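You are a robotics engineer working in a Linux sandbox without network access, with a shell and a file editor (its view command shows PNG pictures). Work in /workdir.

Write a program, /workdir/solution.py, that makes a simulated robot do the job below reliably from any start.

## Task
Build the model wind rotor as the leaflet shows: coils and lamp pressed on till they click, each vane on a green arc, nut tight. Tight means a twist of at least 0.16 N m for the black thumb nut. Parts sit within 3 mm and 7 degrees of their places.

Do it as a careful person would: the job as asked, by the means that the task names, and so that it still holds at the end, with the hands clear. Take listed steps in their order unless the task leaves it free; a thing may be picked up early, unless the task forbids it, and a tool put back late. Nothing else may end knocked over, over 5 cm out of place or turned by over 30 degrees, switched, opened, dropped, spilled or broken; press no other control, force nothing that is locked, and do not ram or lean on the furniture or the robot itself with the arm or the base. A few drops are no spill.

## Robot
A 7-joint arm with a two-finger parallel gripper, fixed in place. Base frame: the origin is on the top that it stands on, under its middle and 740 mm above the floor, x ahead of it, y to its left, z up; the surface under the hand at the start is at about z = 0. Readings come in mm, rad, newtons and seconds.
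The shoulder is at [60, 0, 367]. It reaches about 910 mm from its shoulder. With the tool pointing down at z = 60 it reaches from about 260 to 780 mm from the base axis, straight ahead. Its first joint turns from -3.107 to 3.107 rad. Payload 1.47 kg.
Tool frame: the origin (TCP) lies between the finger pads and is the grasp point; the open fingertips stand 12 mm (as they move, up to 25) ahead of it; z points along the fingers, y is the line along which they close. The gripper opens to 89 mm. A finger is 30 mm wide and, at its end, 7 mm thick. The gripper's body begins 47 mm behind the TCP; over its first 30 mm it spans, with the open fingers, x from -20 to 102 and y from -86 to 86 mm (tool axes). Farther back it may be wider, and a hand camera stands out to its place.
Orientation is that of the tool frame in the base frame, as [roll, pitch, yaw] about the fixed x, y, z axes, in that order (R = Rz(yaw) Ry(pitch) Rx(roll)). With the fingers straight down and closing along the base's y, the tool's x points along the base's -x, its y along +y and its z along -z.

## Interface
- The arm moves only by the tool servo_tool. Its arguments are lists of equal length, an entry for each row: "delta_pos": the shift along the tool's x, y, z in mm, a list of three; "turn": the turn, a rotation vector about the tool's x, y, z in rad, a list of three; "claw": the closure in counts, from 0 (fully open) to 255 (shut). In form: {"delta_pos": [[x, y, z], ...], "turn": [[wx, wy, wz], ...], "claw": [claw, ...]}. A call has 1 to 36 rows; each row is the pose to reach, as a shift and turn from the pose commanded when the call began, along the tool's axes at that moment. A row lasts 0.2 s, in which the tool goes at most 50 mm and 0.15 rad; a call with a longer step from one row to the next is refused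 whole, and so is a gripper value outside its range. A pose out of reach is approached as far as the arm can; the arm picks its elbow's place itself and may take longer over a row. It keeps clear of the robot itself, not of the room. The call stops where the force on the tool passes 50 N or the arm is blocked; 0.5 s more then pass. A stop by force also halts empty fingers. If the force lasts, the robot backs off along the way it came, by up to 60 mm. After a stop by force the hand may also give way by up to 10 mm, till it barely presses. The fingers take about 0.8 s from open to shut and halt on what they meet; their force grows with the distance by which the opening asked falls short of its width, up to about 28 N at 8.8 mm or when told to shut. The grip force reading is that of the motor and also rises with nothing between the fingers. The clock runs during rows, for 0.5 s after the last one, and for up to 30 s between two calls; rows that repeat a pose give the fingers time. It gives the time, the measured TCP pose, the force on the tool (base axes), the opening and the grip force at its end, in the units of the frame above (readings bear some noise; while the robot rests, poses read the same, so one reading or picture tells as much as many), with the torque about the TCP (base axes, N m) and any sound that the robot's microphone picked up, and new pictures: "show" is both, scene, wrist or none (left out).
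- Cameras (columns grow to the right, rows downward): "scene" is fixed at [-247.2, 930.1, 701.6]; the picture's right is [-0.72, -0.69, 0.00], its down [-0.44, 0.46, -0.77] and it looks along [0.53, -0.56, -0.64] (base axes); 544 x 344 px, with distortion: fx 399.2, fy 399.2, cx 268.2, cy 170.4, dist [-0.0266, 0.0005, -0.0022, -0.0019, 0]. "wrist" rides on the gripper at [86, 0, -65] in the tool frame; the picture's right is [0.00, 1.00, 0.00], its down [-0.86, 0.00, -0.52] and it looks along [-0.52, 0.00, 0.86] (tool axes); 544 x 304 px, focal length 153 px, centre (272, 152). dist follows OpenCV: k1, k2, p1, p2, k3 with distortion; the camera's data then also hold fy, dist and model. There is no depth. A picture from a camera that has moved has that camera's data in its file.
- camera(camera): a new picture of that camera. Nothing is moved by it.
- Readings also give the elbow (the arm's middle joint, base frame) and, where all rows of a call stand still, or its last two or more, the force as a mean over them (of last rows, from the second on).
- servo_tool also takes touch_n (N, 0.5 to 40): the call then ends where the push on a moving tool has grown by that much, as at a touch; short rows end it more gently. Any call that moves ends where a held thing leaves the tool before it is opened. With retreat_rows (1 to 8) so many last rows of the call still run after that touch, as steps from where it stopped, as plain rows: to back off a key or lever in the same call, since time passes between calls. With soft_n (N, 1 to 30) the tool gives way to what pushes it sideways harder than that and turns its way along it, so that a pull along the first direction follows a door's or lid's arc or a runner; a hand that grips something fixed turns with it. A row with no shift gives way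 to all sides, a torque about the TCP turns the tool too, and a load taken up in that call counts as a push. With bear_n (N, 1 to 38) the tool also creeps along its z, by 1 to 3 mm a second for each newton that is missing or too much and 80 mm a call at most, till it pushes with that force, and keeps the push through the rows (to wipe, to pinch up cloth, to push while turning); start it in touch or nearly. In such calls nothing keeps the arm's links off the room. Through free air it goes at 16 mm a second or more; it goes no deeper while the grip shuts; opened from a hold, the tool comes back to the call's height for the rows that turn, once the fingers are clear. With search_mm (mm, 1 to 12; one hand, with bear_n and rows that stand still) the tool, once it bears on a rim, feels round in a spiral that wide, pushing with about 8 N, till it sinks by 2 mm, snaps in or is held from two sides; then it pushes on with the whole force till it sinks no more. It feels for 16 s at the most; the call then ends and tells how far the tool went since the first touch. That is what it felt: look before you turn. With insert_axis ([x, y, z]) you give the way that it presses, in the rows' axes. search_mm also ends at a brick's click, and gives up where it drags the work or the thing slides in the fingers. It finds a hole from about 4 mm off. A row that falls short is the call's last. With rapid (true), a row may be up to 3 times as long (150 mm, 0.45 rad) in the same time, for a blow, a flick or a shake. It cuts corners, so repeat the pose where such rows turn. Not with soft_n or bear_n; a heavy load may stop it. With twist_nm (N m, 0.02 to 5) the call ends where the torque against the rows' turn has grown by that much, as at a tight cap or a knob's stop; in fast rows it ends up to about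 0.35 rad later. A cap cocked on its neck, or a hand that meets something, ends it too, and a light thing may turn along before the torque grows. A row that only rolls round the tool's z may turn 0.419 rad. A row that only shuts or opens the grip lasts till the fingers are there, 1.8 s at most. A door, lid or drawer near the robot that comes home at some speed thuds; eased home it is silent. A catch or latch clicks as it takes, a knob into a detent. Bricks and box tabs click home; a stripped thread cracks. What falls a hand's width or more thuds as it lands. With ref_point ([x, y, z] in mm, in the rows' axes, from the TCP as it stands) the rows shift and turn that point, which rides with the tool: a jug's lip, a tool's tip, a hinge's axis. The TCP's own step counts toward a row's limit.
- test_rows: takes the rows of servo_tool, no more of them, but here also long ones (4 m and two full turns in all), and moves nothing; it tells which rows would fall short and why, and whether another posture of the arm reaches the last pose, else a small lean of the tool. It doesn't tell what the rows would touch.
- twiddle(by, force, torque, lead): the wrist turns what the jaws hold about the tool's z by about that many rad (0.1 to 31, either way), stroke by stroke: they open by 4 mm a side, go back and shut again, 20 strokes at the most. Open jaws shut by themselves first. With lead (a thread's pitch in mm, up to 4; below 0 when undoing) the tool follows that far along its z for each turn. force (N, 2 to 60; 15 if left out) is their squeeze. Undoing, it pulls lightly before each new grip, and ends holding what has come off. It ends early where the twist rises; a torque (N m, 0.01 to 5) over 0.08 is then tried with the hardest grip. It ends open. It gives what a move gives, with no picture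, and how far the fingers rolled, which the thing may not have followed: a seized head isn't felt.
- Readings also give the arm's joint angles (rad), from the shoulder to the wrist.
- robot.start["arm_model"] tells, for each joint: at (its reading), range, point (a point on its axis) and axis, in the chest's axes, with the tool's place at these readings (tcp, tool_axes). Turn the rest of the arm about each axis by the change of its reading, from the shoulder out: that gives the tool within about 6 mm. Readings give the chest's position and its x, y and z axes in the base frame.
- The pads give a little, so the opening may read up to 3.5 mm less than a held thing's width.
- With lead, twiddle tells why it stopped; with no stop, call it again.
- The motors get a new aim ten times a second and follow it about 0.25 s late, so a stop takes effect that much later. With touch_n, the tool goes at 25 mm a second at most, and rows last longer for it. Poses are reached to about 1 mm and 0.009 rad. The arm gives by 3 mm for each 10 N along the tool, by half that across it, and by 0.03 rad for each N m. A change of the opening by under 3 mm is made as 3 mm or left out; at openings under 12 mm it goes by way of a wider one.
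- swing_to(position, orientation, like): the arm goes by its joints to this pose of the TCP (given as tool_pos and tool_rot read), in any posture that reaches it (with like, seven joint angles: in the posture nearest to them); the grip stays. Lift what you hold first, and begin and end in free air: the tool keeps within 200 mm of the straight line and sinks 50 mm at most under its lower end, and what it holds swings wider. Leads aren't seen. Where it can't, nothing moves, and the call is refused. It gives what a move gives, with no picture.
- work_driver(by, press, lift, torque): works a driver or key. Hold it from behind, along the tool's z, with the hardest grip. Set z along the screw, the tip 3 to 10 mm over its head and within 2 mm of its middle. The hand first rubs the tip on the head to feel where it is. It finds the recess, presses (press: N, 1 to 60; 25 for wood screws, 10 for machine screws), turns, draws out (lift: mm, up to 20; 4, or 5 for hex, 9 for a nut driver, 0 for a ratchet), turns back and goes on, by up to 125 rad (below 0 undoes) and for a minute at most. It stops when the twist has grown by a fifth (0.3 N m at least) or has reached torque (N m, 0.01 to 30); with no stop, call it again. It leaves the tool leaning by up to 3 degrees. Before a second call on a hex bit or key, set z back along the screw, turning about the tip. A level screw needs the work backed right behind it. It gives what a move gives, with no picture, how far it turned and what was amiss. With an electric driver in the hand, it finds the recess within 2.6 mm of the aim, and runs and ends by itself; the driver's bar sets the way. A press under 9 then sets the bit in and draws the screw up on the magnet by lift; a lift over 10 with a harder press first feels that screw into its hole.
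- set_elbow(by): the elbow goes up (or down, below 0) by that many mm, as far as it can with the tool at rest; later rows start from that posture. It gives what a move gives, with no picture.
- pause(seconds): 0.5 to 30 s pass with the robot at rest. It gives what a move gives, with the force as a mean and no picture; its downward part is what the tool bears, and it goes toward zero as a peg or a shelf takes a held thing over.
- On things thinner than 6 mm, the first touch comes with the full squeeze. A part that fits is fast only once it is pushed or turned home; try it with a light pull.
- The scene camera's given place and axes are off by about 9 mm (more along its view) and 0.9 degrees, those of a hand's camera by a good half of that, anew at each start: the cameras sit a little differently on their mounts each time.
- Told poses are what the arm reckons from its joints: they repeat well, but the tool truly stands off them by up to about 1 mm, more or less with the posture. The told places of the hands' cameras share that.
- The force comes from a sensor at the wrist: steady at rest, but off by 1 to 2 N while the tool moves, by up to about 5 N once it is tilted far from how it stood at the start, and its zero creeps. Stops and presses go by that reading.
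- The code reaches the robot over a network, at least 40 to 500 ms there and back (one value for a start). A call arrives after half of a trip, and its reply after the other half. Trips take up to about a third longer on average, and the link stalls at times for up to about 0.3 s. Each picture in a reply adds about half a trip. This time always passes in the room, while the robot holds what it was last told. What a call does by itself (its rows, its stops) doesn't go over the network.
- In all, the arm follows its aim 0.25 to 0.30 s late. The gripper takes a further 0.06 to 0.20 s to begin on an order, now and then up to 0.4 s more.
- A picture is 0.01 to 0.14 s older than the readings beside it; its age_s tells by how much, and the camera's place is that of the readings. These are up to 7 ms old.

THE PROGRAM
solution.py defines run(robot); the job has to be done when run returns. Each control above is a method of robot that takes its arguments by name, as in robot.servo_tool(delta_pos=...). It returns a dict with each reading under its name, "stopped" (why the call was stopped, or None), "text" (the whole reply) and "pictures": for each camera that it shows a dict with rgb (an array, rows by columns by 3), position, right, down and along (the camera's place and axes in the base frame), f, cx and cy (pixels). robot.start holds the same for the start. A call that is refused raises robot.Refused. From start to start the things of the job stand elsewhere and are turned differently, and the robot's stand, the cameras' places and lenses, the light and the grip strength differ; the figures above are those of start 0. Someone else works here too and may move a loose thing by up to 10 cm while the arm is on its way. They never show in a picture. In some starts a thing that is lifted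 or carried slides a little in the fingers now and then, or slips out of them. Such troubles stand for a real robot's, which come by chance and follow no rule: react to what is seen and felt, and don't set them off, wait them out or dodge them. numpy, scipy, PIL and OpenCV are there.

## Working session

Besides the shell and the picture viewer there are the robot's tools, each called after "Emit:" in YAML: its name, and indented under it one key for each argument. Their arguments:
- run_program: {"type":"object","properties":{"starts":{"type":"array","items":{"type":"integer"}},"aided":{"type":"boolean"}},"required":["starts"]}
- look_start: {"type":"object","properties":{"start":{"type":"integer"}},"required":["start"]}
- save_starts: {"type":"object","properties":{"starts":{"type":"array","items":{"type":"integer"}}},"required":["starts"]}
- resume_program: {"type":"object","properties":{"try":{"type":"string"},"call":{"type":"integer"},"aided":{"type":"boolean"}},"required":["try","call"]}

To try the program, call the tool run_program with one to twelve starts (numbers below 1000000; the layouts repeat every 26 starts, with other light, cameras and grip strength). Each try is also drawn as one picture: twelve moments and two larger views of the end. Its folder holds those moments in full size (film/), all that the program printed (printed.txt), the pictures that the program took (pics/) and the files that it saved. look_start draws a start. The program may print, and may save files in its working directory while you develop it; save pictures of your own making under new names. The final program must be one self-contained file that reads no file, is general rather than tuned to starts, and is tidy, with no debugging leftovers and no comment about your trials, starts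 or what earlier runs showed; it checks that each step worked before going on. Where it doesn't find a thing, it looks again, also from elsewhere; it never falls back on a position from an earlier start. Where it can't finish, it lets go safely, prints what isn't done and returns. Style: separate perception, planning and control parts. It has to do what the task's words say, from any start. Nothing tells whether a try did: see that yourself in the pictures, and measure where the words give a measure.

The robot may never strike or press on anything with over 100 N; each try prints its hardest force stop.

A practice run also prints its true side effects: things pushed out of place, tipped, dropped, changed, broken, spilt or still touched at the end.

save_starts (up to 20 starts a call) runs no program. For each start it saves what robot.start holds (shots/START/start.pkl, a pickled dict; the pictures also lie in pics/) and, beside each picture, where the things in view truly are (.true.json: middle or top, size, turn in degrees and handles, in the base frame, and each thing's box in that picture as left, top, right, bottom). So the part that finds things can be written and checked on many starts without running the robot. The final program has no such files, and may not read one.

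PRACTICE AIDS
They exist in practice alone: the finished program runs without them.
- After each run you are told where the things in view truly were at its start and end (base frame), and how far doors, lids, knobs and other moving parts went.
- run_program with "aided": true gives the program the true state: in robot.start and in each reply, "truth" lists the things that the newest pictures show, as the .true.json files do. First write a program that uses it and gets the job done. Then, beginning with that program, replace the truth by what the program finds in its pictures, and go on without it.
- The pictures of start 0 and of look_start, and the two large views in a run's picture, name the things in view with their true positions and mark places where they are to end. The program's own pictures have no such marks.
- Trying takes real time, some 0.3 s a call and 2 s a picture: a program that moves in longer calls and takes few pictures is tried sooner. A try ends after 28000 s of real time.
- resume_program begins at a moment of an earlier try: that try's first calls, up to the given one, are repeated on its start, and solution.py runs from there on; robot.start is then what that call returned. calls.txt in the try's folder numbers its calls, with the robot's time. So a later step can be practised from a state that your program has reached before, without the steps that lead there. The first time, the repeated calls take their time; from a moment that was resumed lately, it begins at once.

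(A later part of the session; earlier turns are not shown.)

View /workdir/v/m0.png

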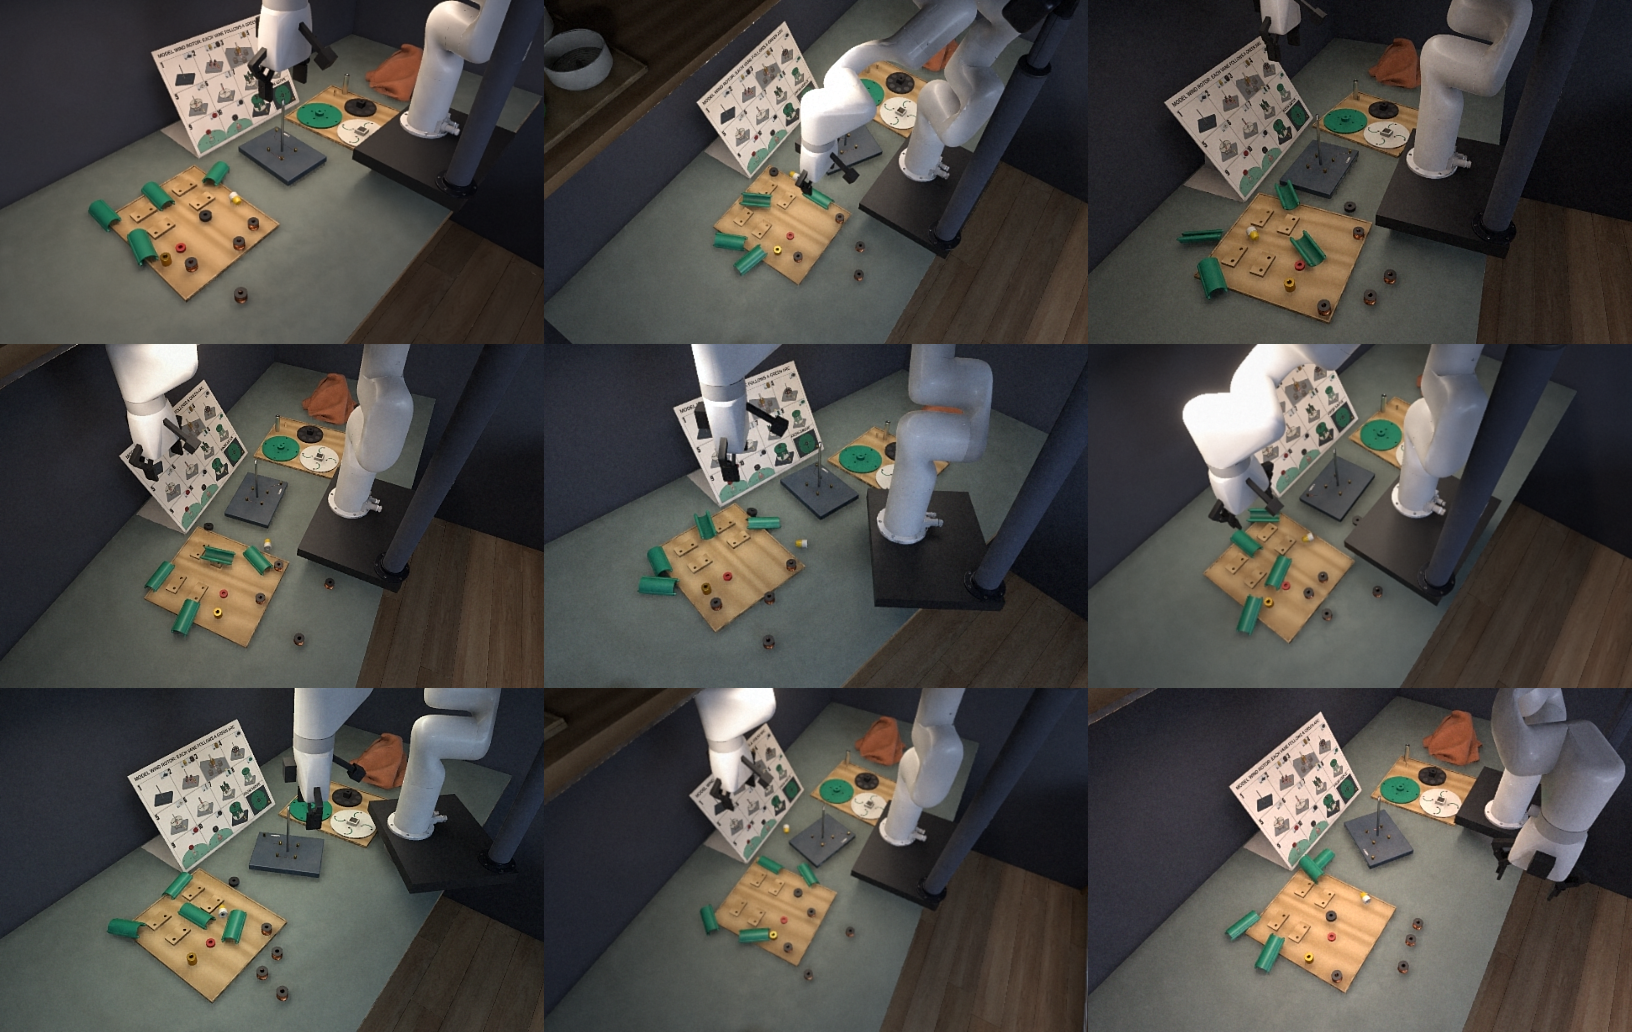

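View /workdir/v/m1.png

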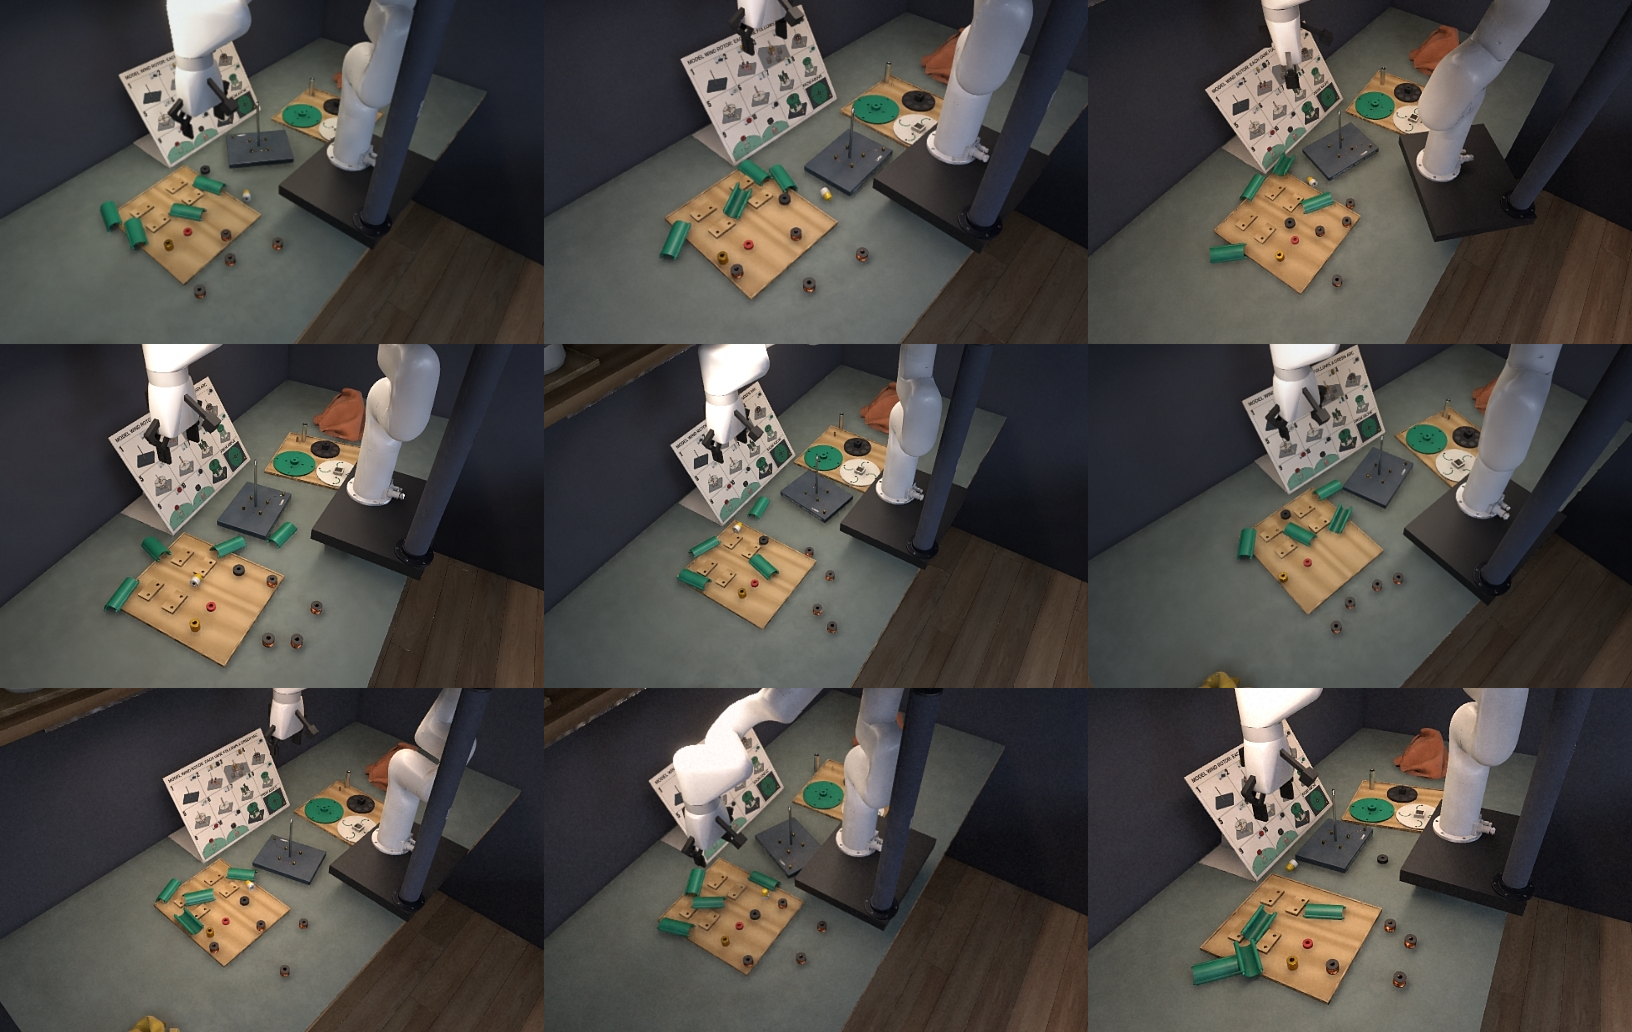

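View /workdir/v/m2.png

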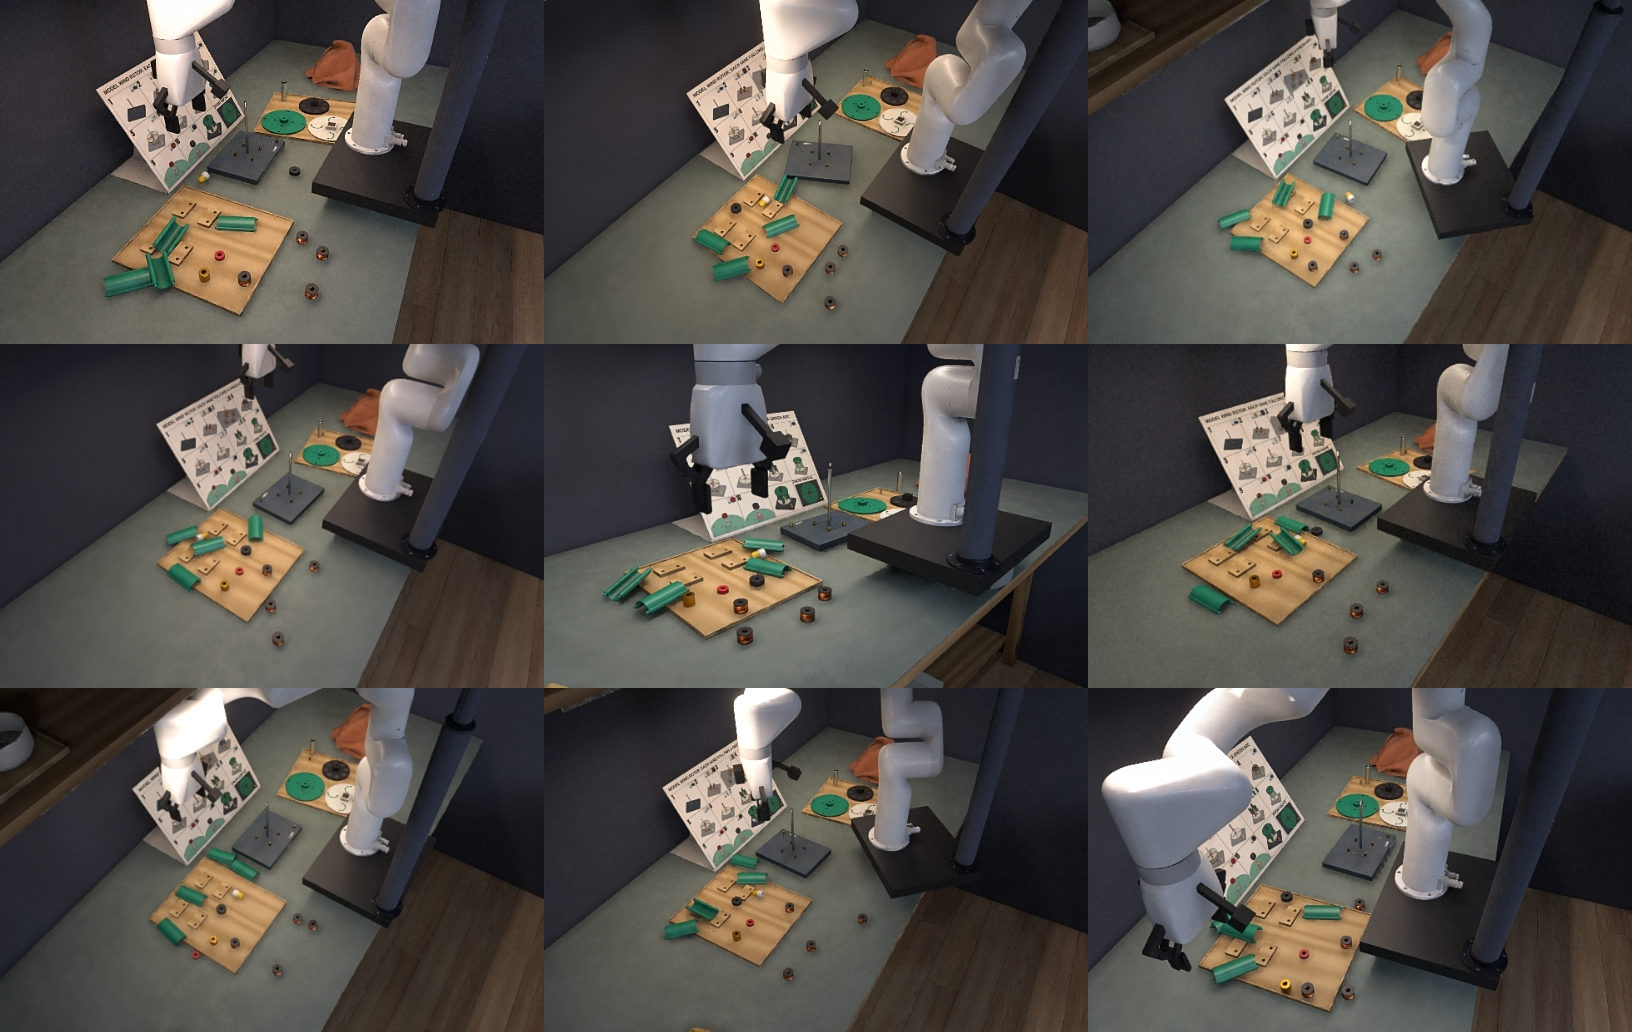

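Emit:
look_start:
  start: 16

```text
time: 0.0
tool_pos: [289.3, 339.3, 249.1]
tool_rot: [-3.141, 0.0, -3.14]
ft_force: [0.0, 0.0, 0.0]
torque: [0.0, 0.0, 0.0]
opening: 88.7
gripper_force: 0.2
joint angles: [0.866, -0.094, 0.108, 2.386, 0.012, 0.848, -2.176]
elbow: [70.9, 21.9, 664.1]
chest position: [-0.1, 0.1, 367.0]
chest axes: [[1.0, 0.0004, 0.0], [-0.0004, 1.0, 0.0], [0.0, 0.0, 1.0]]
pictures: runs/003_start16/pics/000_scene.png, runs/003_start16/pics/000_wrist.png
```

View /workdir/runs/003_start16/pics/000_wrist.png

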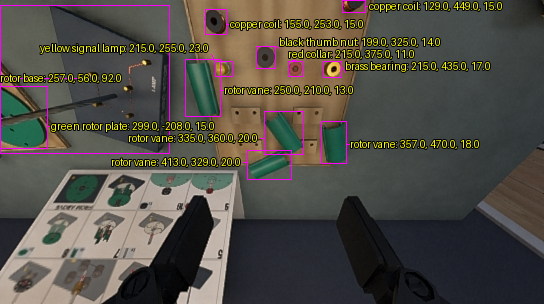

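```bash
cd /workdir; mkdir -p dev; cat > dev/xlib.py <<'EOF'
import math, pickle, time
import numpy as np
import cv2
from scipy.spatial.transform import Rotation as Rot

def unit(v):
    v = np.asarray(v, float); return v / np.linalg.norm(v)
def rv(v): return Rot.from_rotvec(v).as_matrix()
def Rz(a): return rv([0, 0, a])
def down(yaw=0.0):
    return Rz(yaw) @ np.diag([-1., 1, -1])
def frame(z, x):
    z = unit(z); x = np.asarray(x, float); x = unit(x - z * (x @ z)); return np.column_stack([x, np.cross(z, x), z])

class Arm:
    def __init__(s, robot):
        s.r = robot; s.claw = 0; s.log = []; s.take(robot.start)
        if s.last['opening'] < 85: s.claw = 255 if s.last['gripper_force'] > 10 else int(round((89 - s.last['opening']) / 89 * 255))
    def take(s, rep):
        s.last = rep
        if 'tool_pos' in rep:
            s.p = np.array(rep['tool_pos'], float); s.R = Rot.from_euler('xyz', rep['tool_rot']).as_matrix()
        return rep
    def go(s, p=None, R=None, claw=None, v=40., w=0.14, hold=0, **kw):
        p = s.p if p is None else np.asarray(p, float); R = s.R if R is None else R
        if claw is not None: s.claw = claw
        while True:
            d = s.R.T @ (p - s.p); t = Rot.from_matrix(s.R.T @ R).as_rotvec()
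            n = max(1, int(math.ceil(max(np.linalg.norm(d) / v, np.linalg.norm(t) / w))))
            fr = [(i + 1) / n for i in range(n)] + [1.] * hold
            more = len(fr) > 36; fr = fr[:36]
            rep = s.take(s.r.servo_tool(delta_pos=[(d * f).tolist() for f in fr], turn=[(t * f).tolist() for f in fr], claw=[int(s.claw)] * len(fr), **kw))
            if not more or rep['stopped']: break
        if rep['stopped']: print('STOP', rep['stopped'])
        return rep
    def snap(s, tag='', cam='wrist'):
        rep = s.r.camera(camera=cam)
        pic = dict(rep['pictures'][cam]); pic.update(tag=tag, p=s.p.copy(), R=s.R.copy(), q=s.last['joint angles'], opening=s.last['opening'], truth=rep.get('truth'), cam=cam)
        s.log.append(pic); return rep
    def save(s): pickle.dump(s.log, open('log.pkl', 'wb'))
    def say(s, tag=''):
        l = s.last; print(tag, 't', l['time'], 'p', l['tool_pos'], 'r', l['tool_rot'], 'F', l['ft_force'], 'T', l['torque'], 'o', l['opening'], 'g', l['gripper_force'], l['stopped'])
EOF
python3 - <<'EOF'
import pickle,numpy as np
d=pickle.load(open('/workdir/shots/0/start.pkl','rb'))
def ray(c,u,v):
    p=d['pictures'][c]; return p['position'], p['along']+p['right']*(u-p['cx'])/p['f']+p['down']*(v-p['cy'])/p['f']
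def onz(c,u,v,z=0):
    o,r=ray(c,u,v); return o+r*(z-o[2])/r[2]
print(onz('scene',478/2.4,378/2.4),onz('scene',718/2.4,245/2.4),onz('scene',385/2.4,313/2.4))
print(onz('wrist',667/2.4,1277/2.4-344),onz('wrist',365/2.4,1275/2.4-344))
o,r=ray('scene',362/2.4,125/2.4); print(o+r*(425-o[1])/r[1])
print('wall',onz('wrist',900/2.4,1362/2.4-344))
for z in (60,80,100,120): print(z,onz('wrist',378/2.4,1006/2.4-344,z),onz('scene',848/2.4,362/2.4,z))
EOF
```

```text
[514.58652512 416.39726101   0.        ] [508.76452619 -17.60630085   0.        ] [709.60088239 413.12992557   0.        ]
[501.13563305 429.72796945   0.        ] [ 4.96825075e+02 -6.28468199e+00 -5.68434189e-14]
[652.91685988 425.         275.47014118]
wall [701.96845188 837.61763375   0.        ]
60 [143.89288703 186.64791599  60.        ] [174.86314314 158.76080911  60.        ]
80 [142.3229179  200.00845053  80.        ] [161.70656137 182.80504823  80.        ]
100 [140.75294876 213.36898507 100.        ] [148.5499796  206.84928734 100.        ]
120 [139.18297962 226.7295196  120.        ] [135.39339783 230.89352646 120.        ]
```

```bash
cd /workdir; cat > dev/x1.py <<'EOF'
def run(robot):
    a = Arm(robot)
    print(robot.start.keys())
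    a.go([400, 150, 330], down()); a.say(); a.snap('over')
    print(a.last['text'])
    th = math.radians(25)
    R = frame([math.sin(th), 0, -math.cos(th)], [-1, 0, 0])
    up = np.array([math.sin(0.5), 0, math.cos(0.5)]); n = np.array([-math.cos(0.5), 0, math.sin(0.5)])
    ys = [240, 135, 30, -75]
    for s in (250, 165, 75):
        for y in ys:
            a.go(np.array([500, y, 0]) + up * s + n * 45, R); a.say(); a.snap('leaf')
        ys = ys[::-1]
    a.go(a.p + [0, 0, 230]); a.go(R=down())
    a.save()
EOF
cat dev/xlib.py dev/x1.py > solution.py
```

```text
(no output)
```

Emit:
run_program:
  starts: [10]
  aided: true

```text
start 10: the program ran to its end; ended at 25 s after 28 calls; force stops 0; side effects: none; picture: runs/004_start10/film.png
truly, at the start (base frame, mm): rotor base middle [273.0, 132.0, 92.0], turned -86.0 degrees; brass bearing middle [274.0, 559.0, 17.0], turned -16.0 degrees; black magnet disc middle [287.0, -227.0, 20.0], turned -89.0 degrees; white rotor plate middle [209.0, -105.0, 15.0], turned -89.0 degrees; green rotor plate middle [361.0, -103.0, 15.0], turned -89.0 degrees; spacer tube middle [427.0, -250.0, 41.0], turned 142.0 degrees; red collar middle [263.0, 496.0, 11.0], turned 166.0 degrees; rotor vane middle [393.0, 601.0, 17.0], turned 32.0 degrees; rotor vane middle [422.0, 336.0, 18.0], turned 90.0 degrees; rotor vane middle [374.0, 433.0, 20.0], turned -150.0 degrees; rotor vane middle [353.0, 299.0, 15.0], turned -108.0 degrees; copper coil middle [227.0, 559.0, 15.0], turned -2.0 degrees; copper coil middle [96.0, 476.0, 9.0], turned -55.0 degrees; copper coil middle [204.0, 405.0, 15.0], turned -91.0 degrees; copper coil middle [62.0, 343.0, 9.0], turned -55.0 degrees; yellow signal lamp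 middle [235.0, 266.0, 10.0], turned -118.0 degrees
truly, at the end (base frame, mm): rotor base middle [273.0, 132.0, 92.0], turned -86.0 degrees; brass bearing middle [274.0, 559.0, 17.0], turned -16.0 degrees; black magnet disc middle [287.0, -227.0, 20.0], turned -89.0 degrees; white rotor plate middle [209.0, -105.0, 15.0], turned -89.0 degrees; green rotor plate middle [361.0, -103.0, 15.0], turned -89.0 degrees; spacer tube middle [427.0, -250.0, 41.0], turned 142.0 degrees; red collar middle [263.0, 496.0, 11.0], turned 166.0 degrees; rotor vane middle [393.0, 601.0, 17.0], turned 32.0 degrees; rotor vane middle [422.0, 336.0, 18.0], turned 90.0 degrees; rotor vane middle [374.0, 433.0, 20.0], turned -150.0 degrees; rotor vane middle [353.0, 299.0, 15.0], turned -108.0 degrees; copper coil middle [227.0, 559.0, 15.0], turned -2.0 degrees; copper coil middle [96.0, 476.0, 9.0], turned -55.0 degrees; copper coil middle [204.0, 405.0, 15.0], turned -91.0 degrees; copper coil middle [62.0, 343.0, 9.0], turned -55.0 degrees; yellow signal lamp middle [235.0, 266.0, 10.0], turned -118.0 degrees
dict_keys(['stopped', 'text', 'time', 'tool_pos', 'tool_rot', 'ft_force', 'torque', 'opening', 'gripper_force', 'joint angles', 'elbow', 'chest position', 'chest axes', 'truth', 'pictures', 'arm_model'])
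 t 1.4 p [399.5, 149.6, 330.3] r [3.14, 0.004, 3.141] F [-0.1, -0.4, -0.3] T [0.05, -0.01, 0.0] o 88.8 g 0.0 None
time: 1.4
tool_pos: [399.5, 149.6, 330.3]
tool_rot: [3.14, 0.004, 3.141]
ft_force: [-0.1, -0.4, -0.3]
torque: [0.05, -0.01, 0.0]
opening: 88.8
gripper_force: 0.0
joint angles: [0.403, -0.337, 0.012, 2.372, 0.003, 1.103, -2.73]
elbow: [15.9, -18.1, 661.1]
joints allow a turn about the tool's z of: [6.109, -0.349]
chest position: [-0.2, -0.0, 367.0]
chest axes: [[1.0, 0.0, 0.0], [0.0, 1.0, 0.0], [0.0, 0.0, 1.0]]
 t 3.3 p [580.3, 240.4, 238.8] r [-3.14, 0.426, -3.141] F [0.0, -0.5, -0.8] T [0.09, -0.05, 0.02] o 88.8 g 0.0 None
 t 4.9 p [580.7, 134.3, 242.0] r [-3.14, 0.443, 3.141] F [-0.1, -0.1, -1.1] T [0.02, -0.06, 0.01] o 88.8 g 0.1 None
 t 6.3 p [580.4, 30.9, 240.3] r [3.138, 0.436, -3.14] F [0.0, -0.6, -1.0] T [0.09, -0.04, 0.04] o 88.8 g 0.0 None
 t 7.9 p [580.1, -75.0, 242.6] r [-3.14, 0.438, -3.138] F [0.2, -0.1, -0.5] T [0.02, 0.01, 0.01] o 88.8 g 0.1 None
 t 9.2 p [538.4, -74.9, 165.2] r [3.141, 0.439, -3.141] F [0.0, -0.6, -0.7] T [0.09, -0.02, 0.04] o 88.8 g 0.2 None
 t 10.6 p [541.4, 29.4, 167.0] r [-3.138, 0.433, 3.136] F [-0.2, -0.7, -0.2] T [0.1, -0.02, 0.03] o 88.8 g 0.1 None
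 t 12.0 p [539.6, 135.4, 166.6] r [-3.14, 0.431, 3.138] F [-0.4, -0.1, -0.6] T [0.02, -0.07, 0.01] o 88.8 g 0.0 None
 t 13.3 p [539.0, 239.5, 166.7] r [3.136, 0.436, 3.14] F [-0.2, -0.9, -0.9] T [0.13, -0.06, 0.05] o 88.8 g 0.0 None
 t 14.7 p [496.6, 239.4, 86.4] r [-3.141, 0.44, -3.138] F [0.2, -0.2, -0.7] T [0.04, 0.0, 0.0] o 88.8 g 0.1 None
 t 16.9 p [496.7, 136.0, 88.0] r [-3.141, 0.438, -3.138] F [0.1, -0.3, -0.2] T [0.05, 0.02, 0.02] o 88.8 g 0.0 None
 t 18.4 p [496.3, 30.4, 87.9] r [-3.14, 0.433, 3.14] F [-0.1, -0.2, -0.7] T [0.05, -0.04, 0.01] o 88.8 g 0.1 None
 t 19.9 p [496.6, -75.3, 86.6] r [3.138, 0.44, 3.138] F [0.0, -0.8, -0.7] T [0.11, -0.01, 0.05] o 88.8 g 0.1 None
STOP stopped in row 3: the arm was blocked (forearm on something outside); the commanded pose is now the measured one
```

View /workdir/runs/004_start10/film.png

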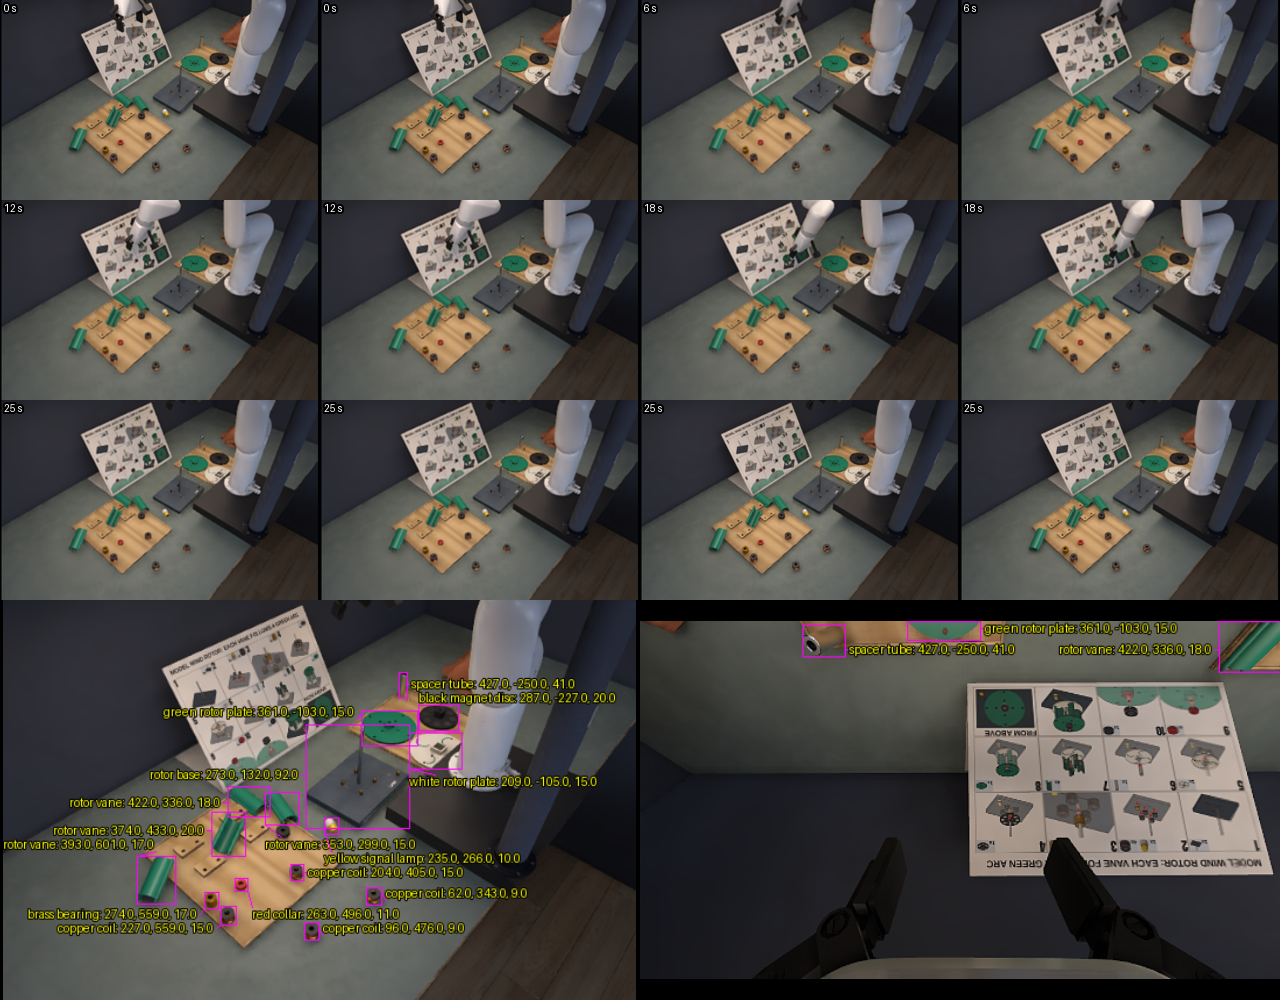

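```bash
cd /workdir; ls runs/004_start10 runs/004_start10/film; tail -5 runs/004_start10/calls.txt | cut -c1-300; python3 -c "
import pickle,cv2,numpy as np
L=pickle.load(open('runs/004_start10/log.pkl','rb'))
ims=[cv2.resize(l['rgb'][::-1,::-1,::-1][60:304,130:414],None,fx=1.6,fy=1.6,interpolation=cv2.INTER_CUBIC) for l in L[1:]]
cv2.imwrite('v/a.png',np.vstack([np.hstack(ims[0:4]),np.hstack(ims[4:8][::-1]),np.hstack(ims[8:12])]))
for l in L: print(l['q'])
"
```

```text
runs/004_start10:
calls.txt
film
film.png
log.pkl
pics
printed.txt
solution.py

runs/004_start10/film:
00_0s.png
01_0s.png
02_6s.png
03_6s.png
04_12s.png
05_12s.png
06_18s.png
07_18s.png
08_25s.png
09_25s.png
10_25s.png
11_25s.png
24 18.5 s camera
25 19.9 s servo_tool
26 20.0 s camera
27 22.7 s servo_tool
28 24.9 s servo_tool
[0.403, -0.337, 0.012, 2.372, 0.003, 1.103, -2.73]
[0.431, 0.25, 0.026, 2.131, -0.487, 0.419, -2.272]
[0.243, 0.131, 0.007, 2.313, -0.389, 0.29, -2.539]
[0.037, 0.082, 0.019, 2.396, -0.091, 0.227, -3.005]
[-1.272, 0.209, 1.087, 2.365, -0.34, 0.262, -3.067]
[-0.991, 0.298, 0.667, 2.475, -0.902, 0.03, -2.628]
[-0.579, 0.243, 0.504, 2.454, -1.075, 0.086, -2.192]
[-0.328, 0.279, 0.527, 2.374, -1.152, 0.225, -1.888]
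[-0.112, 0.389, 0.576, 2.218, -1.161, 0.396, -1.705]
[0.007, 0.532, 0.463, 2.243, -1.623, 0.38, -1.236]
[-0.161, 0.442, 0.356, 2.347, -1.88, 0.213, -1.173]
[-0.379, 0.428, 0.29, 2.344, -2.196, 0.079, -1.094]
[-0.698, 0.494, 0.346, 2.248, -2.485, -0.026, -1.073]
```

View /workdir/v/a.png

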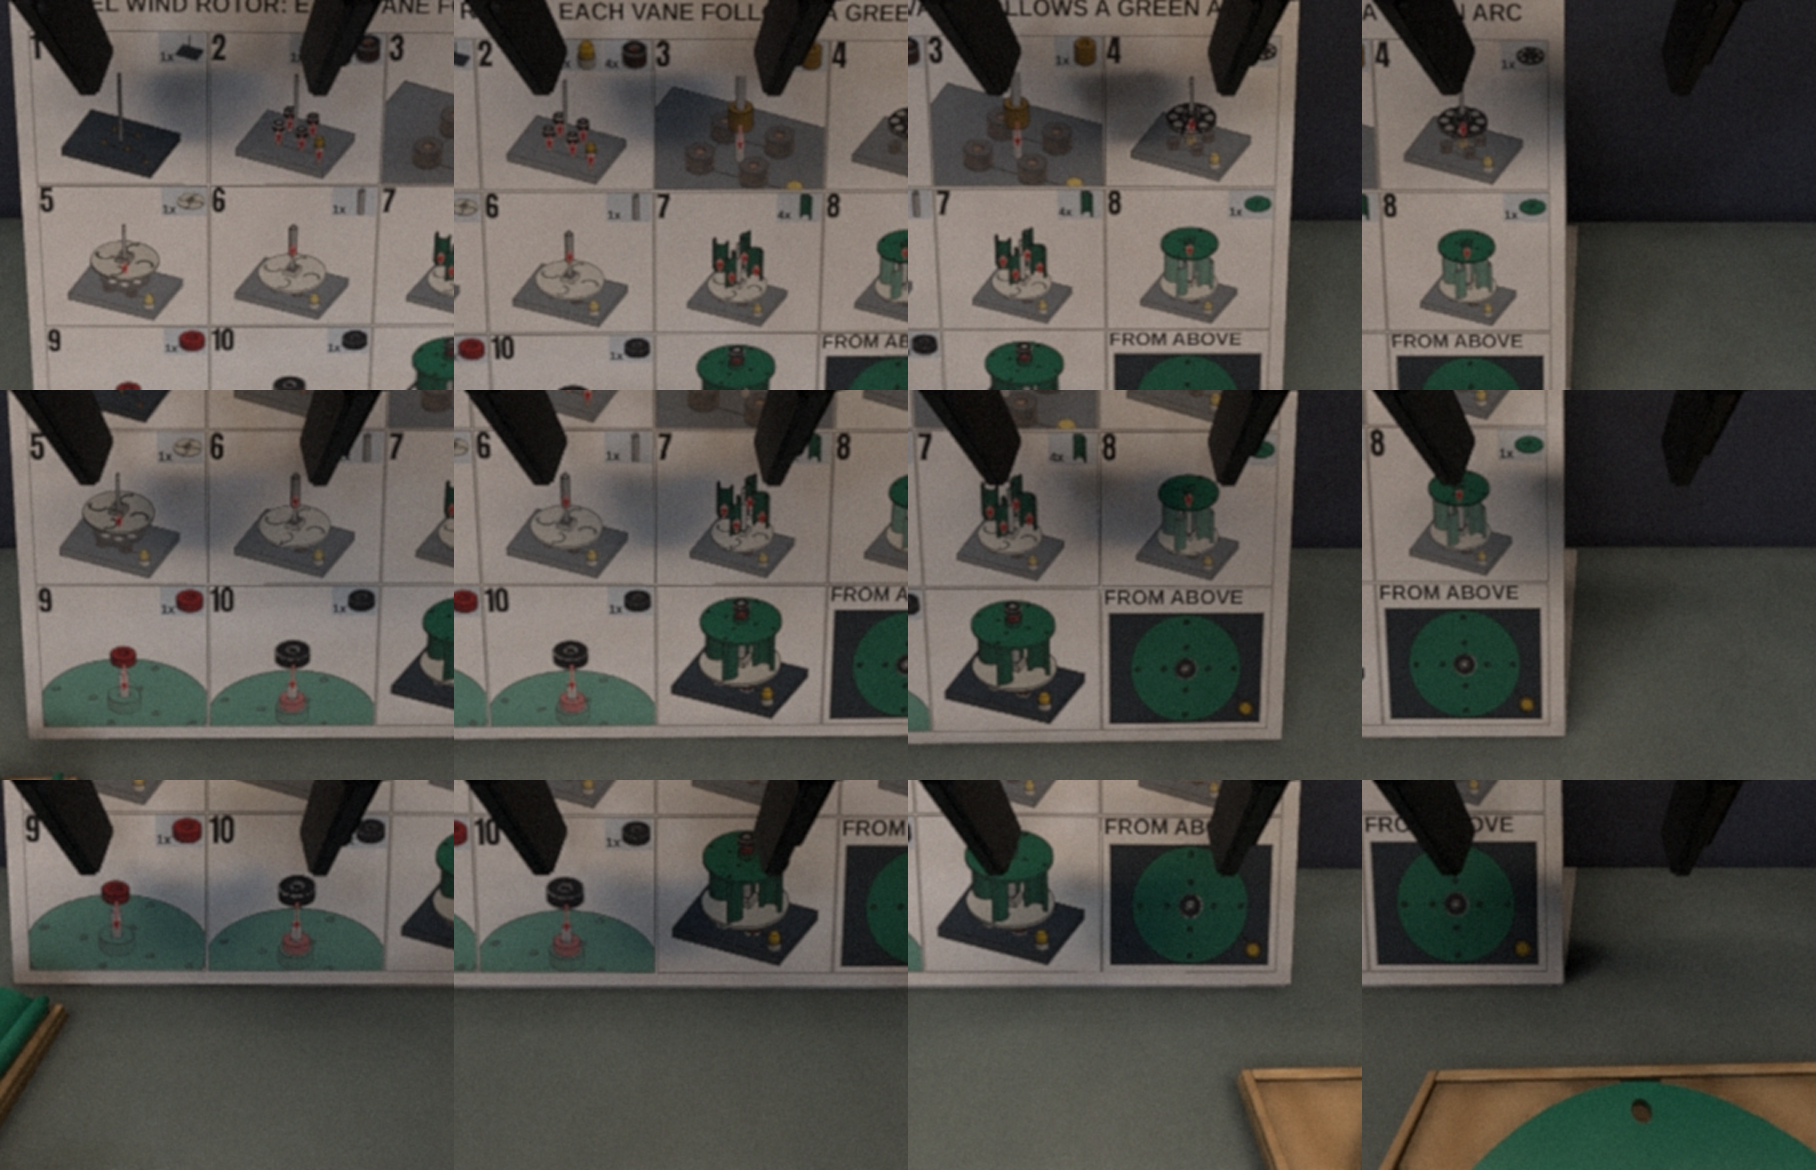

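```bash
cd /workdir
cat >> dev/xlib.py <<'EOF'

class Kin:
    def __init__(s, start):
        m = start['arm_model']; C = np.array(start['chest axes'], float).T; o = np.array(start['chest position'], float)
        s.at = np.array(m['at']); s.rng = np.array(m['range'])
        s.pt = np.array(m['point']) @ C.T + o; s.ax = np.array([unit(a) for a in m['axis']]) @ C.T
        s.tcp = C @ np.array(m['tcp']) + o
        s.R0 = Rot.from_matrix(C @ np.array(m['tool_axes']).T).as_matrix()
    def fk(s, q):
        R = np.eye(3); t = np.zeros(3); P = []; A = []
        Rs = Rot.from_rotvec(s.ax * (np.asarray(q) - s.at)[:, None]).as_matrix()
        for i in range(7):
            P.append(R @ s.pt[i] + t); A.append(R @ s.ax[i])
            t = t + R @ (s.pt[i] - Rs[i] @ s.pt[i]); R = R @ Rs[i]
        return R @ s.tcp + t, R @ s.R0, np.array(P), np.array(A)
    def ik(s, p, R):
        w = np.asarray(p) - R[:, 2] * 250
        q = np.array([math.atan2(w[1], w[0] - 60), 0.2, 0, 2.2, 0, 1.0, 0.])
        idx = [0, 1, 3, 4, 5]
        for it in range(60):
            pp, RR, P, A = s.fk(q)
            e = np.r_[(p - pp) / 300, np.cross(RR[:, 2], R[:, 2])]
            if np.linalg.norm(e) < 1e-4: break
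            z = RR[:, 2]
            J = np.hstack([np.cross(A, pp - P) / 300, A - np.outer(A @ z, z)]).T[:, idx]
            dq = np.linalg.solve(J.T @ J + 1e-4 * np.eye(5), J.T @ e)
            q[idx] += dq * min(1, 0.4 / np.abs(dq).max())
        else: return None
        q[6] = math.atan2(RR[:, 1] @ R[:, 0], RR[:, 0] @ R[:, 0])
        return q

def swing(a, p, R):
    q = a.kin.ik(np.asarray(p, float), R)
    if q is None: print('no ik', p); return False
    try:
        a.take(a.r.swing_to(position=list(map(float, p)), orientation=Rot.from_matrix(R).as_euler('xyz').tolist(), like=np.clip(q, a.kin.rng[:, 0], a.kin.rng[:, 1]).tolist()))
    except a.r.Refused as e:
        print('refused', e); return False
    if a.last['stopped']: print('STOP', a.last['stopped'])
    return True
def pose(camaz, tilt=0.):
    """camera on side camaz (deg); tilt>0 leans the hand toward the camera's side."""
    c, t = math.radians(camaz), math.radians(tilt)
    h = np.array([math.cos(c), math.sin(c), 0])
    return frame(-h * math.sin(t) - np.array([0, 0, math.cos(t)]), h * math.cos(t) - np.array([0, 0, math.sin(t)]))
def things(rep, name): return [t for t in rep['truth'] if name in t['name']]
EOF
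python3 - <<'EOF'
import sys; sys.path.insert(0,'/workdir/dev')
from xlib import *
np.set_printoptions(precision=2,suppress=True,linewidth=150)
k=Kin(pickle.load(open('/workdir/shots/10/start.pkl','rb')))
L=pickle.load(open('/workdir/runs/004_start10/log.pkl','rb'))
print(type(L[0]['truth']), str(L[0]['truth'])[:300])
for l in L[::3]:
    p,R,P,A=k.fk(l['q']); print(p-l['p'],Rot.from_matrix(R.T@l['R']).as_rotvec()*1000)
p,R,P,A=k.fk(np.zeros(7)); print(p,R,P,A,sep='\n')
for r in (250,300,400,600,750,830):
  for az,t in ((0,0),(0,25),(180,25),(180,45),(90,45),(0,45),(0,70),(90,70)):
    print(r,az,t,k.ik(np.array([r,0,30.]),pose(az,t)))
EOF
```

```text
<class 'list'> [{'name': 'rotor base', 'centre': [273.0, 132.0, 92.0], 'size': [200.0, 150.0, 185.0], 'yaw': -86.0, 'tilt': 0, 'foot_top_z': [0.0, 185.0]}, {'name': 'brass bearing', 'centre': [274.0, 559.0, 17.0], 'size': [22.0, 22.0, 21.0], 'yaw': -16.0, 'tilt': 0, 'foot_top_z': [6.0, 27.0]}, {'name': 'black magn
[-0.76  0.05  0.09] [-1.3  -0.06  2.25]
[-0.06  0.32  0.91] [0.53 2.03 0.92]
[-0.33  0.51  0.08] [-0.37 -0.23  0.97]
[-0.14 -0.05  0.43] [ 0.8   0.58 -1.03]
[-0.35  0.11 -0.03] [-0.35 -0.29 -0.81]
[ -41.22    0.1  1249.31]
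[[-1.  0. -0.]
 [-0. -1.  0.]
 [-0.  0.  1.]]
[[  59.8     0.02  367.  ]
 [  59.8     0.02  367.  ]
 [  59.75    0.02  659.99]
 [ 112.26    0.07  660.07]
 [  34.8    -0.03 1002.61]
 [  34.8    -0.03 1002.61]
 [ -41.22    0.05 1099.51]]
[[ 0.  0.  1.]
 [-0.  1.  0.]
 [-0.  0.  1.]
 [-0.  1. -0.]
 [-0.  0.  1.]
 [-0.  1. -0.]
 [-0.  0.  1.]]
250 0 0 [-0.    0.34  0.    3.12 -0.   -0.31 -0.  ]
250 0 25 [-0.    0.33  0.    2.8  -0.    0.45 -0.  ]
250 180 25 [-0.    1.12  0.    3.12 -0.   -1.54  3.14]
250 180 45 [-0.    1.67  0.    2.87 -0.   -2.18  3.14]
250 90 45 [ 0.55  0.47  0.    2.75 -1.09  0.75  0.09]
250 0 45 [-0.    0.55  0.    2.49 -0.    0.89 -0.  ]
250 0 70 [-0.    0.89  0.    2.08 -0.    1.39 -0.  ]
250 90 70 [ 0.81  0.8   0.    2.46 -0.79  1.14  0.08]
300 0 0 [-0.    0.33  0.    2.98 -0.   -0.17 -0.  ]
300 0 25 [-0.    0.39  0.    2.64 -0.    0.55 -0.  ]
300 180 25 [-0.    0.87  0.    3.07 -0.   -1.23  3.14]
300 180 45 [-0.    1.43  0.    2.88 -0.   -1.96  3.14]
300 90 45 [ 0.47  0.5   0.    2.63 -1.09  0.79 -0.02]
300 0 45 [-0.    0.61  0.    2.31 -0.    1.   -0.  ]
300 0 70 [-0.    0.97  0.    1.88 -0.    1.52 -0.  ]
300 90 70 [ 0.7   0.81  0.    2.35 -0.87  1.21  0.02]
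400 0 0 [-0.    0.42  0.    2.67  0.    0.06 -0.  ]
400 0 25 [-0.    0.55  0.    2.28 -0.    0.74 -0.  ]
400 180 25 [-0.    0.65  0.    2.86 -0.   -0.81  3.14]
400 180 45 [-0.    1.09  0.    2.79 -0.   -1.52  3.14]
400 90 45 [ 0.36  0.6   0.    2.36 -1.06  0.86 -0.22]
400 0 45 [-0.    0.79  0.    1.91 -0.    1.22 -0.  ]
400 0 70 [-0.    1.19  0.    1.36 -0.    1.81 -0.  ]
400 90 70 [ 0.56  0.89  0.    2.1  -0.97  1.31 -0.14]
600 0 0 [-0.    0.75  0.    1.91  0.    0.48 -0.  ]
600 0 25 [-0.    1.03  0.    1.32 -0.    1.22 -0.  ]
600 180 25 [-0.    0.74  0.    2.24 -0.   -0.28 -3.14]
600 180 45 [-0.    0.93  0.    2.3  -0.   -0.88  3.14]
600 90 45 [ 0.26  0.93  0.    1.65 -0.92  1.04 -0.63]
600 0 45 None
600 0 70 None
600 90 70 [ 0.39  1.21  0.    1.36 -1.06  1.48 -0.53]
750 0 0 [-0.    1.22  0.    0.99 -0.    0.93 -0.  ]
750 0 25 None
750 180 25 [-0.    1.01  0.    1.6   0.    0.1   3.14]
750 180 45 [-0.    1.1   0.    1.74 -0.   -0.48 -3.14]
750 90 45 None
750 0 45 None
750 0 70 None
750 90 70 None
830 0 0 None
830 0 25 None
830 180 25 [-0.    1.28  0.    1.06  0.    0.37  3.14]
830 180 45 [-0.    1.28  0.    1.31 -0.   -0.23 -3.14]
830 90 45 None
830 0 45 None
830 0 70 None
830 90 70 None
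```

```bash
cd /workdir; cat > dev/x2.py <<'EOF'
def run(robot):
    a = Arm(robot); a.kin = Kin(robot.start)
    c = robot.start['pictures']['scene']
    al, ri, dn = (np.array(c[k]) for k in ('along', 'right', 'down'))
    ctr = np.array(c['position']) + al * 380
    for x, claws in ((al, (0, 128, 190, 255)), (ri, (0, 255)), (-al, (128,))):
        if swing(a, ctr + dn * 90, frame(dn, x)):
            for cl in claws:
                a.go(ctr + dn * 90, frame(dn, x), claw=cl, hold=5); a.say(); print(a.last['joint angles']); a.snap('grip', 'scene'); a.snap('grip')
    for cl in range(0, 256, 17):
        a.go(claw=cl); print(cl, a.last['opening'], a.last['gripper_force'])
    a.save()
EOF
cat dev/xlib.py dev/x2.py > solution.py
```

```text
(no output)
```

Emit:
run_program:
  starts: [4]
  aided: true

```text
start 4: the program ran to its end; ended at 47 s after 40 calls; force stops 0; side effects: none; picture: runs/005_start4/film.png
truly, at the start (base frame, mm): rotor base middle [272.0, -219.0, 92.0], turned -49.0 degrees; brass bearing middle [530.0, 155.0, 17.0], turned -135.0 degrees; black magnet disc middle [1.0, -422.0, 20.0], turned -130.0 degrees; white rotor plate middle [21.0, -279.0, 15.0], turned -130.0 degrees; green rotor plate middle [138.0, -377.0, 15.0], turned -130.0 degrees; spacer tube middle [45.0, -498.0, 41.0], turned -103.0 degrees; red collar middle [488.0, 113.0, 11.0], turned -135.0 degrees; rotor vane middle [651.0, 150.0, 15.0], turned 88.0 degrees; rotor vane middle [421.0, -69.0, 18.0], turned 105.0 degrees; rotor vane middle [673.0, 77.0, 13.0], turned -145.0 degrees; rotor vane middle [580.0, -47.0, 18.0], turned -154.0 degrees; copper coil middle [366.0, 279.0, 9.0], turned 153.0 degrees; copper coil middle [499.0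, 194.0, 15.0], turned 138.0 degrees; copper coil middle [377.0, 168.0, 9.0], turned 113.0 degrees; copper coil middle [332.0, 73.0, 15.0], turned -90.0 degrees; yellow signal lamp middle [312.0, -2.0, 10.0], turned 78.0 degrees
truly, at the end (base frame, mm): brass bearing middle [530.0, 155.0, 17.0], turned -135.0 degrees; black magnet disc middle [1.0, -422.0, 20.0], turned -130.0 degrees; white rotor plate middle [21.0, -279.0, 15.0], turned -130.0 degrees; green rotor plate middle [138.0, -377.0, 15.0], turned -130.0 degrees; spacer tube middle [45.0, -498.0, 41.0], turned -103.0 degrees; red collar middle [488.0, 113.0, 11.0], turned -135.0 degrees; rotor vane middle [651.0, 150.0, 15.0], turned 88.0 degrees; rotor vane middle [421.0, -69.0, 18.0], turned 105.0 degrees; rotor vane middle [673.0, 77.0, 13.0], turned -145.0 degrees; rotor vane middle [580.0, -47.0, 18.0], turned -154.0 degrees; copper coil middle [366.0, 279.0, 9.0], turned 153.0 degrees; copper coil middle [499.0, 194.0, 15.0], turned 138.0 degrees; copper coil middle [377.0, 168.0, 9.0], turned 113.0 degrees; black thumb nut middle [461.0, -111.0, 10.0], turned 154.0 degrees
 t 7.7 p [261.5, 463.9, 477.0] r [3.14, 0.81, -1.529] F [-0.5, -0.6, 0.3] T [-0.01, -0.08, -0.02] o 88.8 g 0.2 None
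[1.018, -0.363, 0.03, 2.271, 0.731, 0.639, 2.11]
 t 9.9 p [261.6, 462.9, 476.3] r [-3.142, 0.803, -1.522] F [-0.4, -0.8, 0.2] T [0.01, -0.07, 0.0] o 44.5 g 0.0 None
[1.014, -0.361, 0.03, 2.269, 0.724, 0.649, 2.11]
 t 12.1 p [261.5, 462.9, 477.1] r [-3.142, 0.803, -1.522] F [-0.5, -0.7, 0.2] T [0.01, -0.08, -0.02] o 22.5 g 0.0 None
[1.014, -0.363, 0.03, 2.267, 0.723, 0.651, 2.112]
 t 14.2 p [261.6, 463.7, 476.8] r [-3.129, 0.812, -1.513] F [-0.8, -0.5, 0.6] T [-0.06, -0.11, -0.05] o 0.0 g 20.7 None
[1.018, -0.365, 0.031, 2.276, 0.733, 0.634, 2.1]
 t 22.5 p [260.9, 463.2, 476.1] r [2.339, 0.002, -3.095] F [-0.1, -0.8, 0.2] T [0.02, -0.03, 0.04] o 88.8 g 0.0 None
[1.056, -0.363, -0.003, 2.272, 0.705, 0.637, -2.588]
 t 24.7 p [261.5, 463.4, 477.3] r [2.338, -0.002, -3.093] F [0.0, -0.6, 0.3] T [-0.02, -0.03, 0.04] o 0.0 g 21.6 None
[1.054, -0.361, -0.005, 2.267, 0.705, 0.644, -2.588]
 t 29.5 p [262.1, 463.3, 476.8] r [3.142, -0.806, 1.616] F [-0.1, -0.6, 0.5] T [-0.03, -0.03, 0.04] o 43.5 g 0.0 None
[1.03, -0.361, 0.016, 2.269, 0.721, 0.642, -1.028]
0 88.8 0.0
17 82.8 0.1
34 76.8 0.0
51 70.8 0.1
68 64.8 0.1
85 58.8 0.1
102 52.8 0.1
119 46.8 0.1
136 42.0 0.1
153 36.0 0.1
170 30.0 0.0
187 24.0 0.2
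204 18.0 0.1
221 12.0 0.0
238 6.0 0.1
255 0.0 22.3
```

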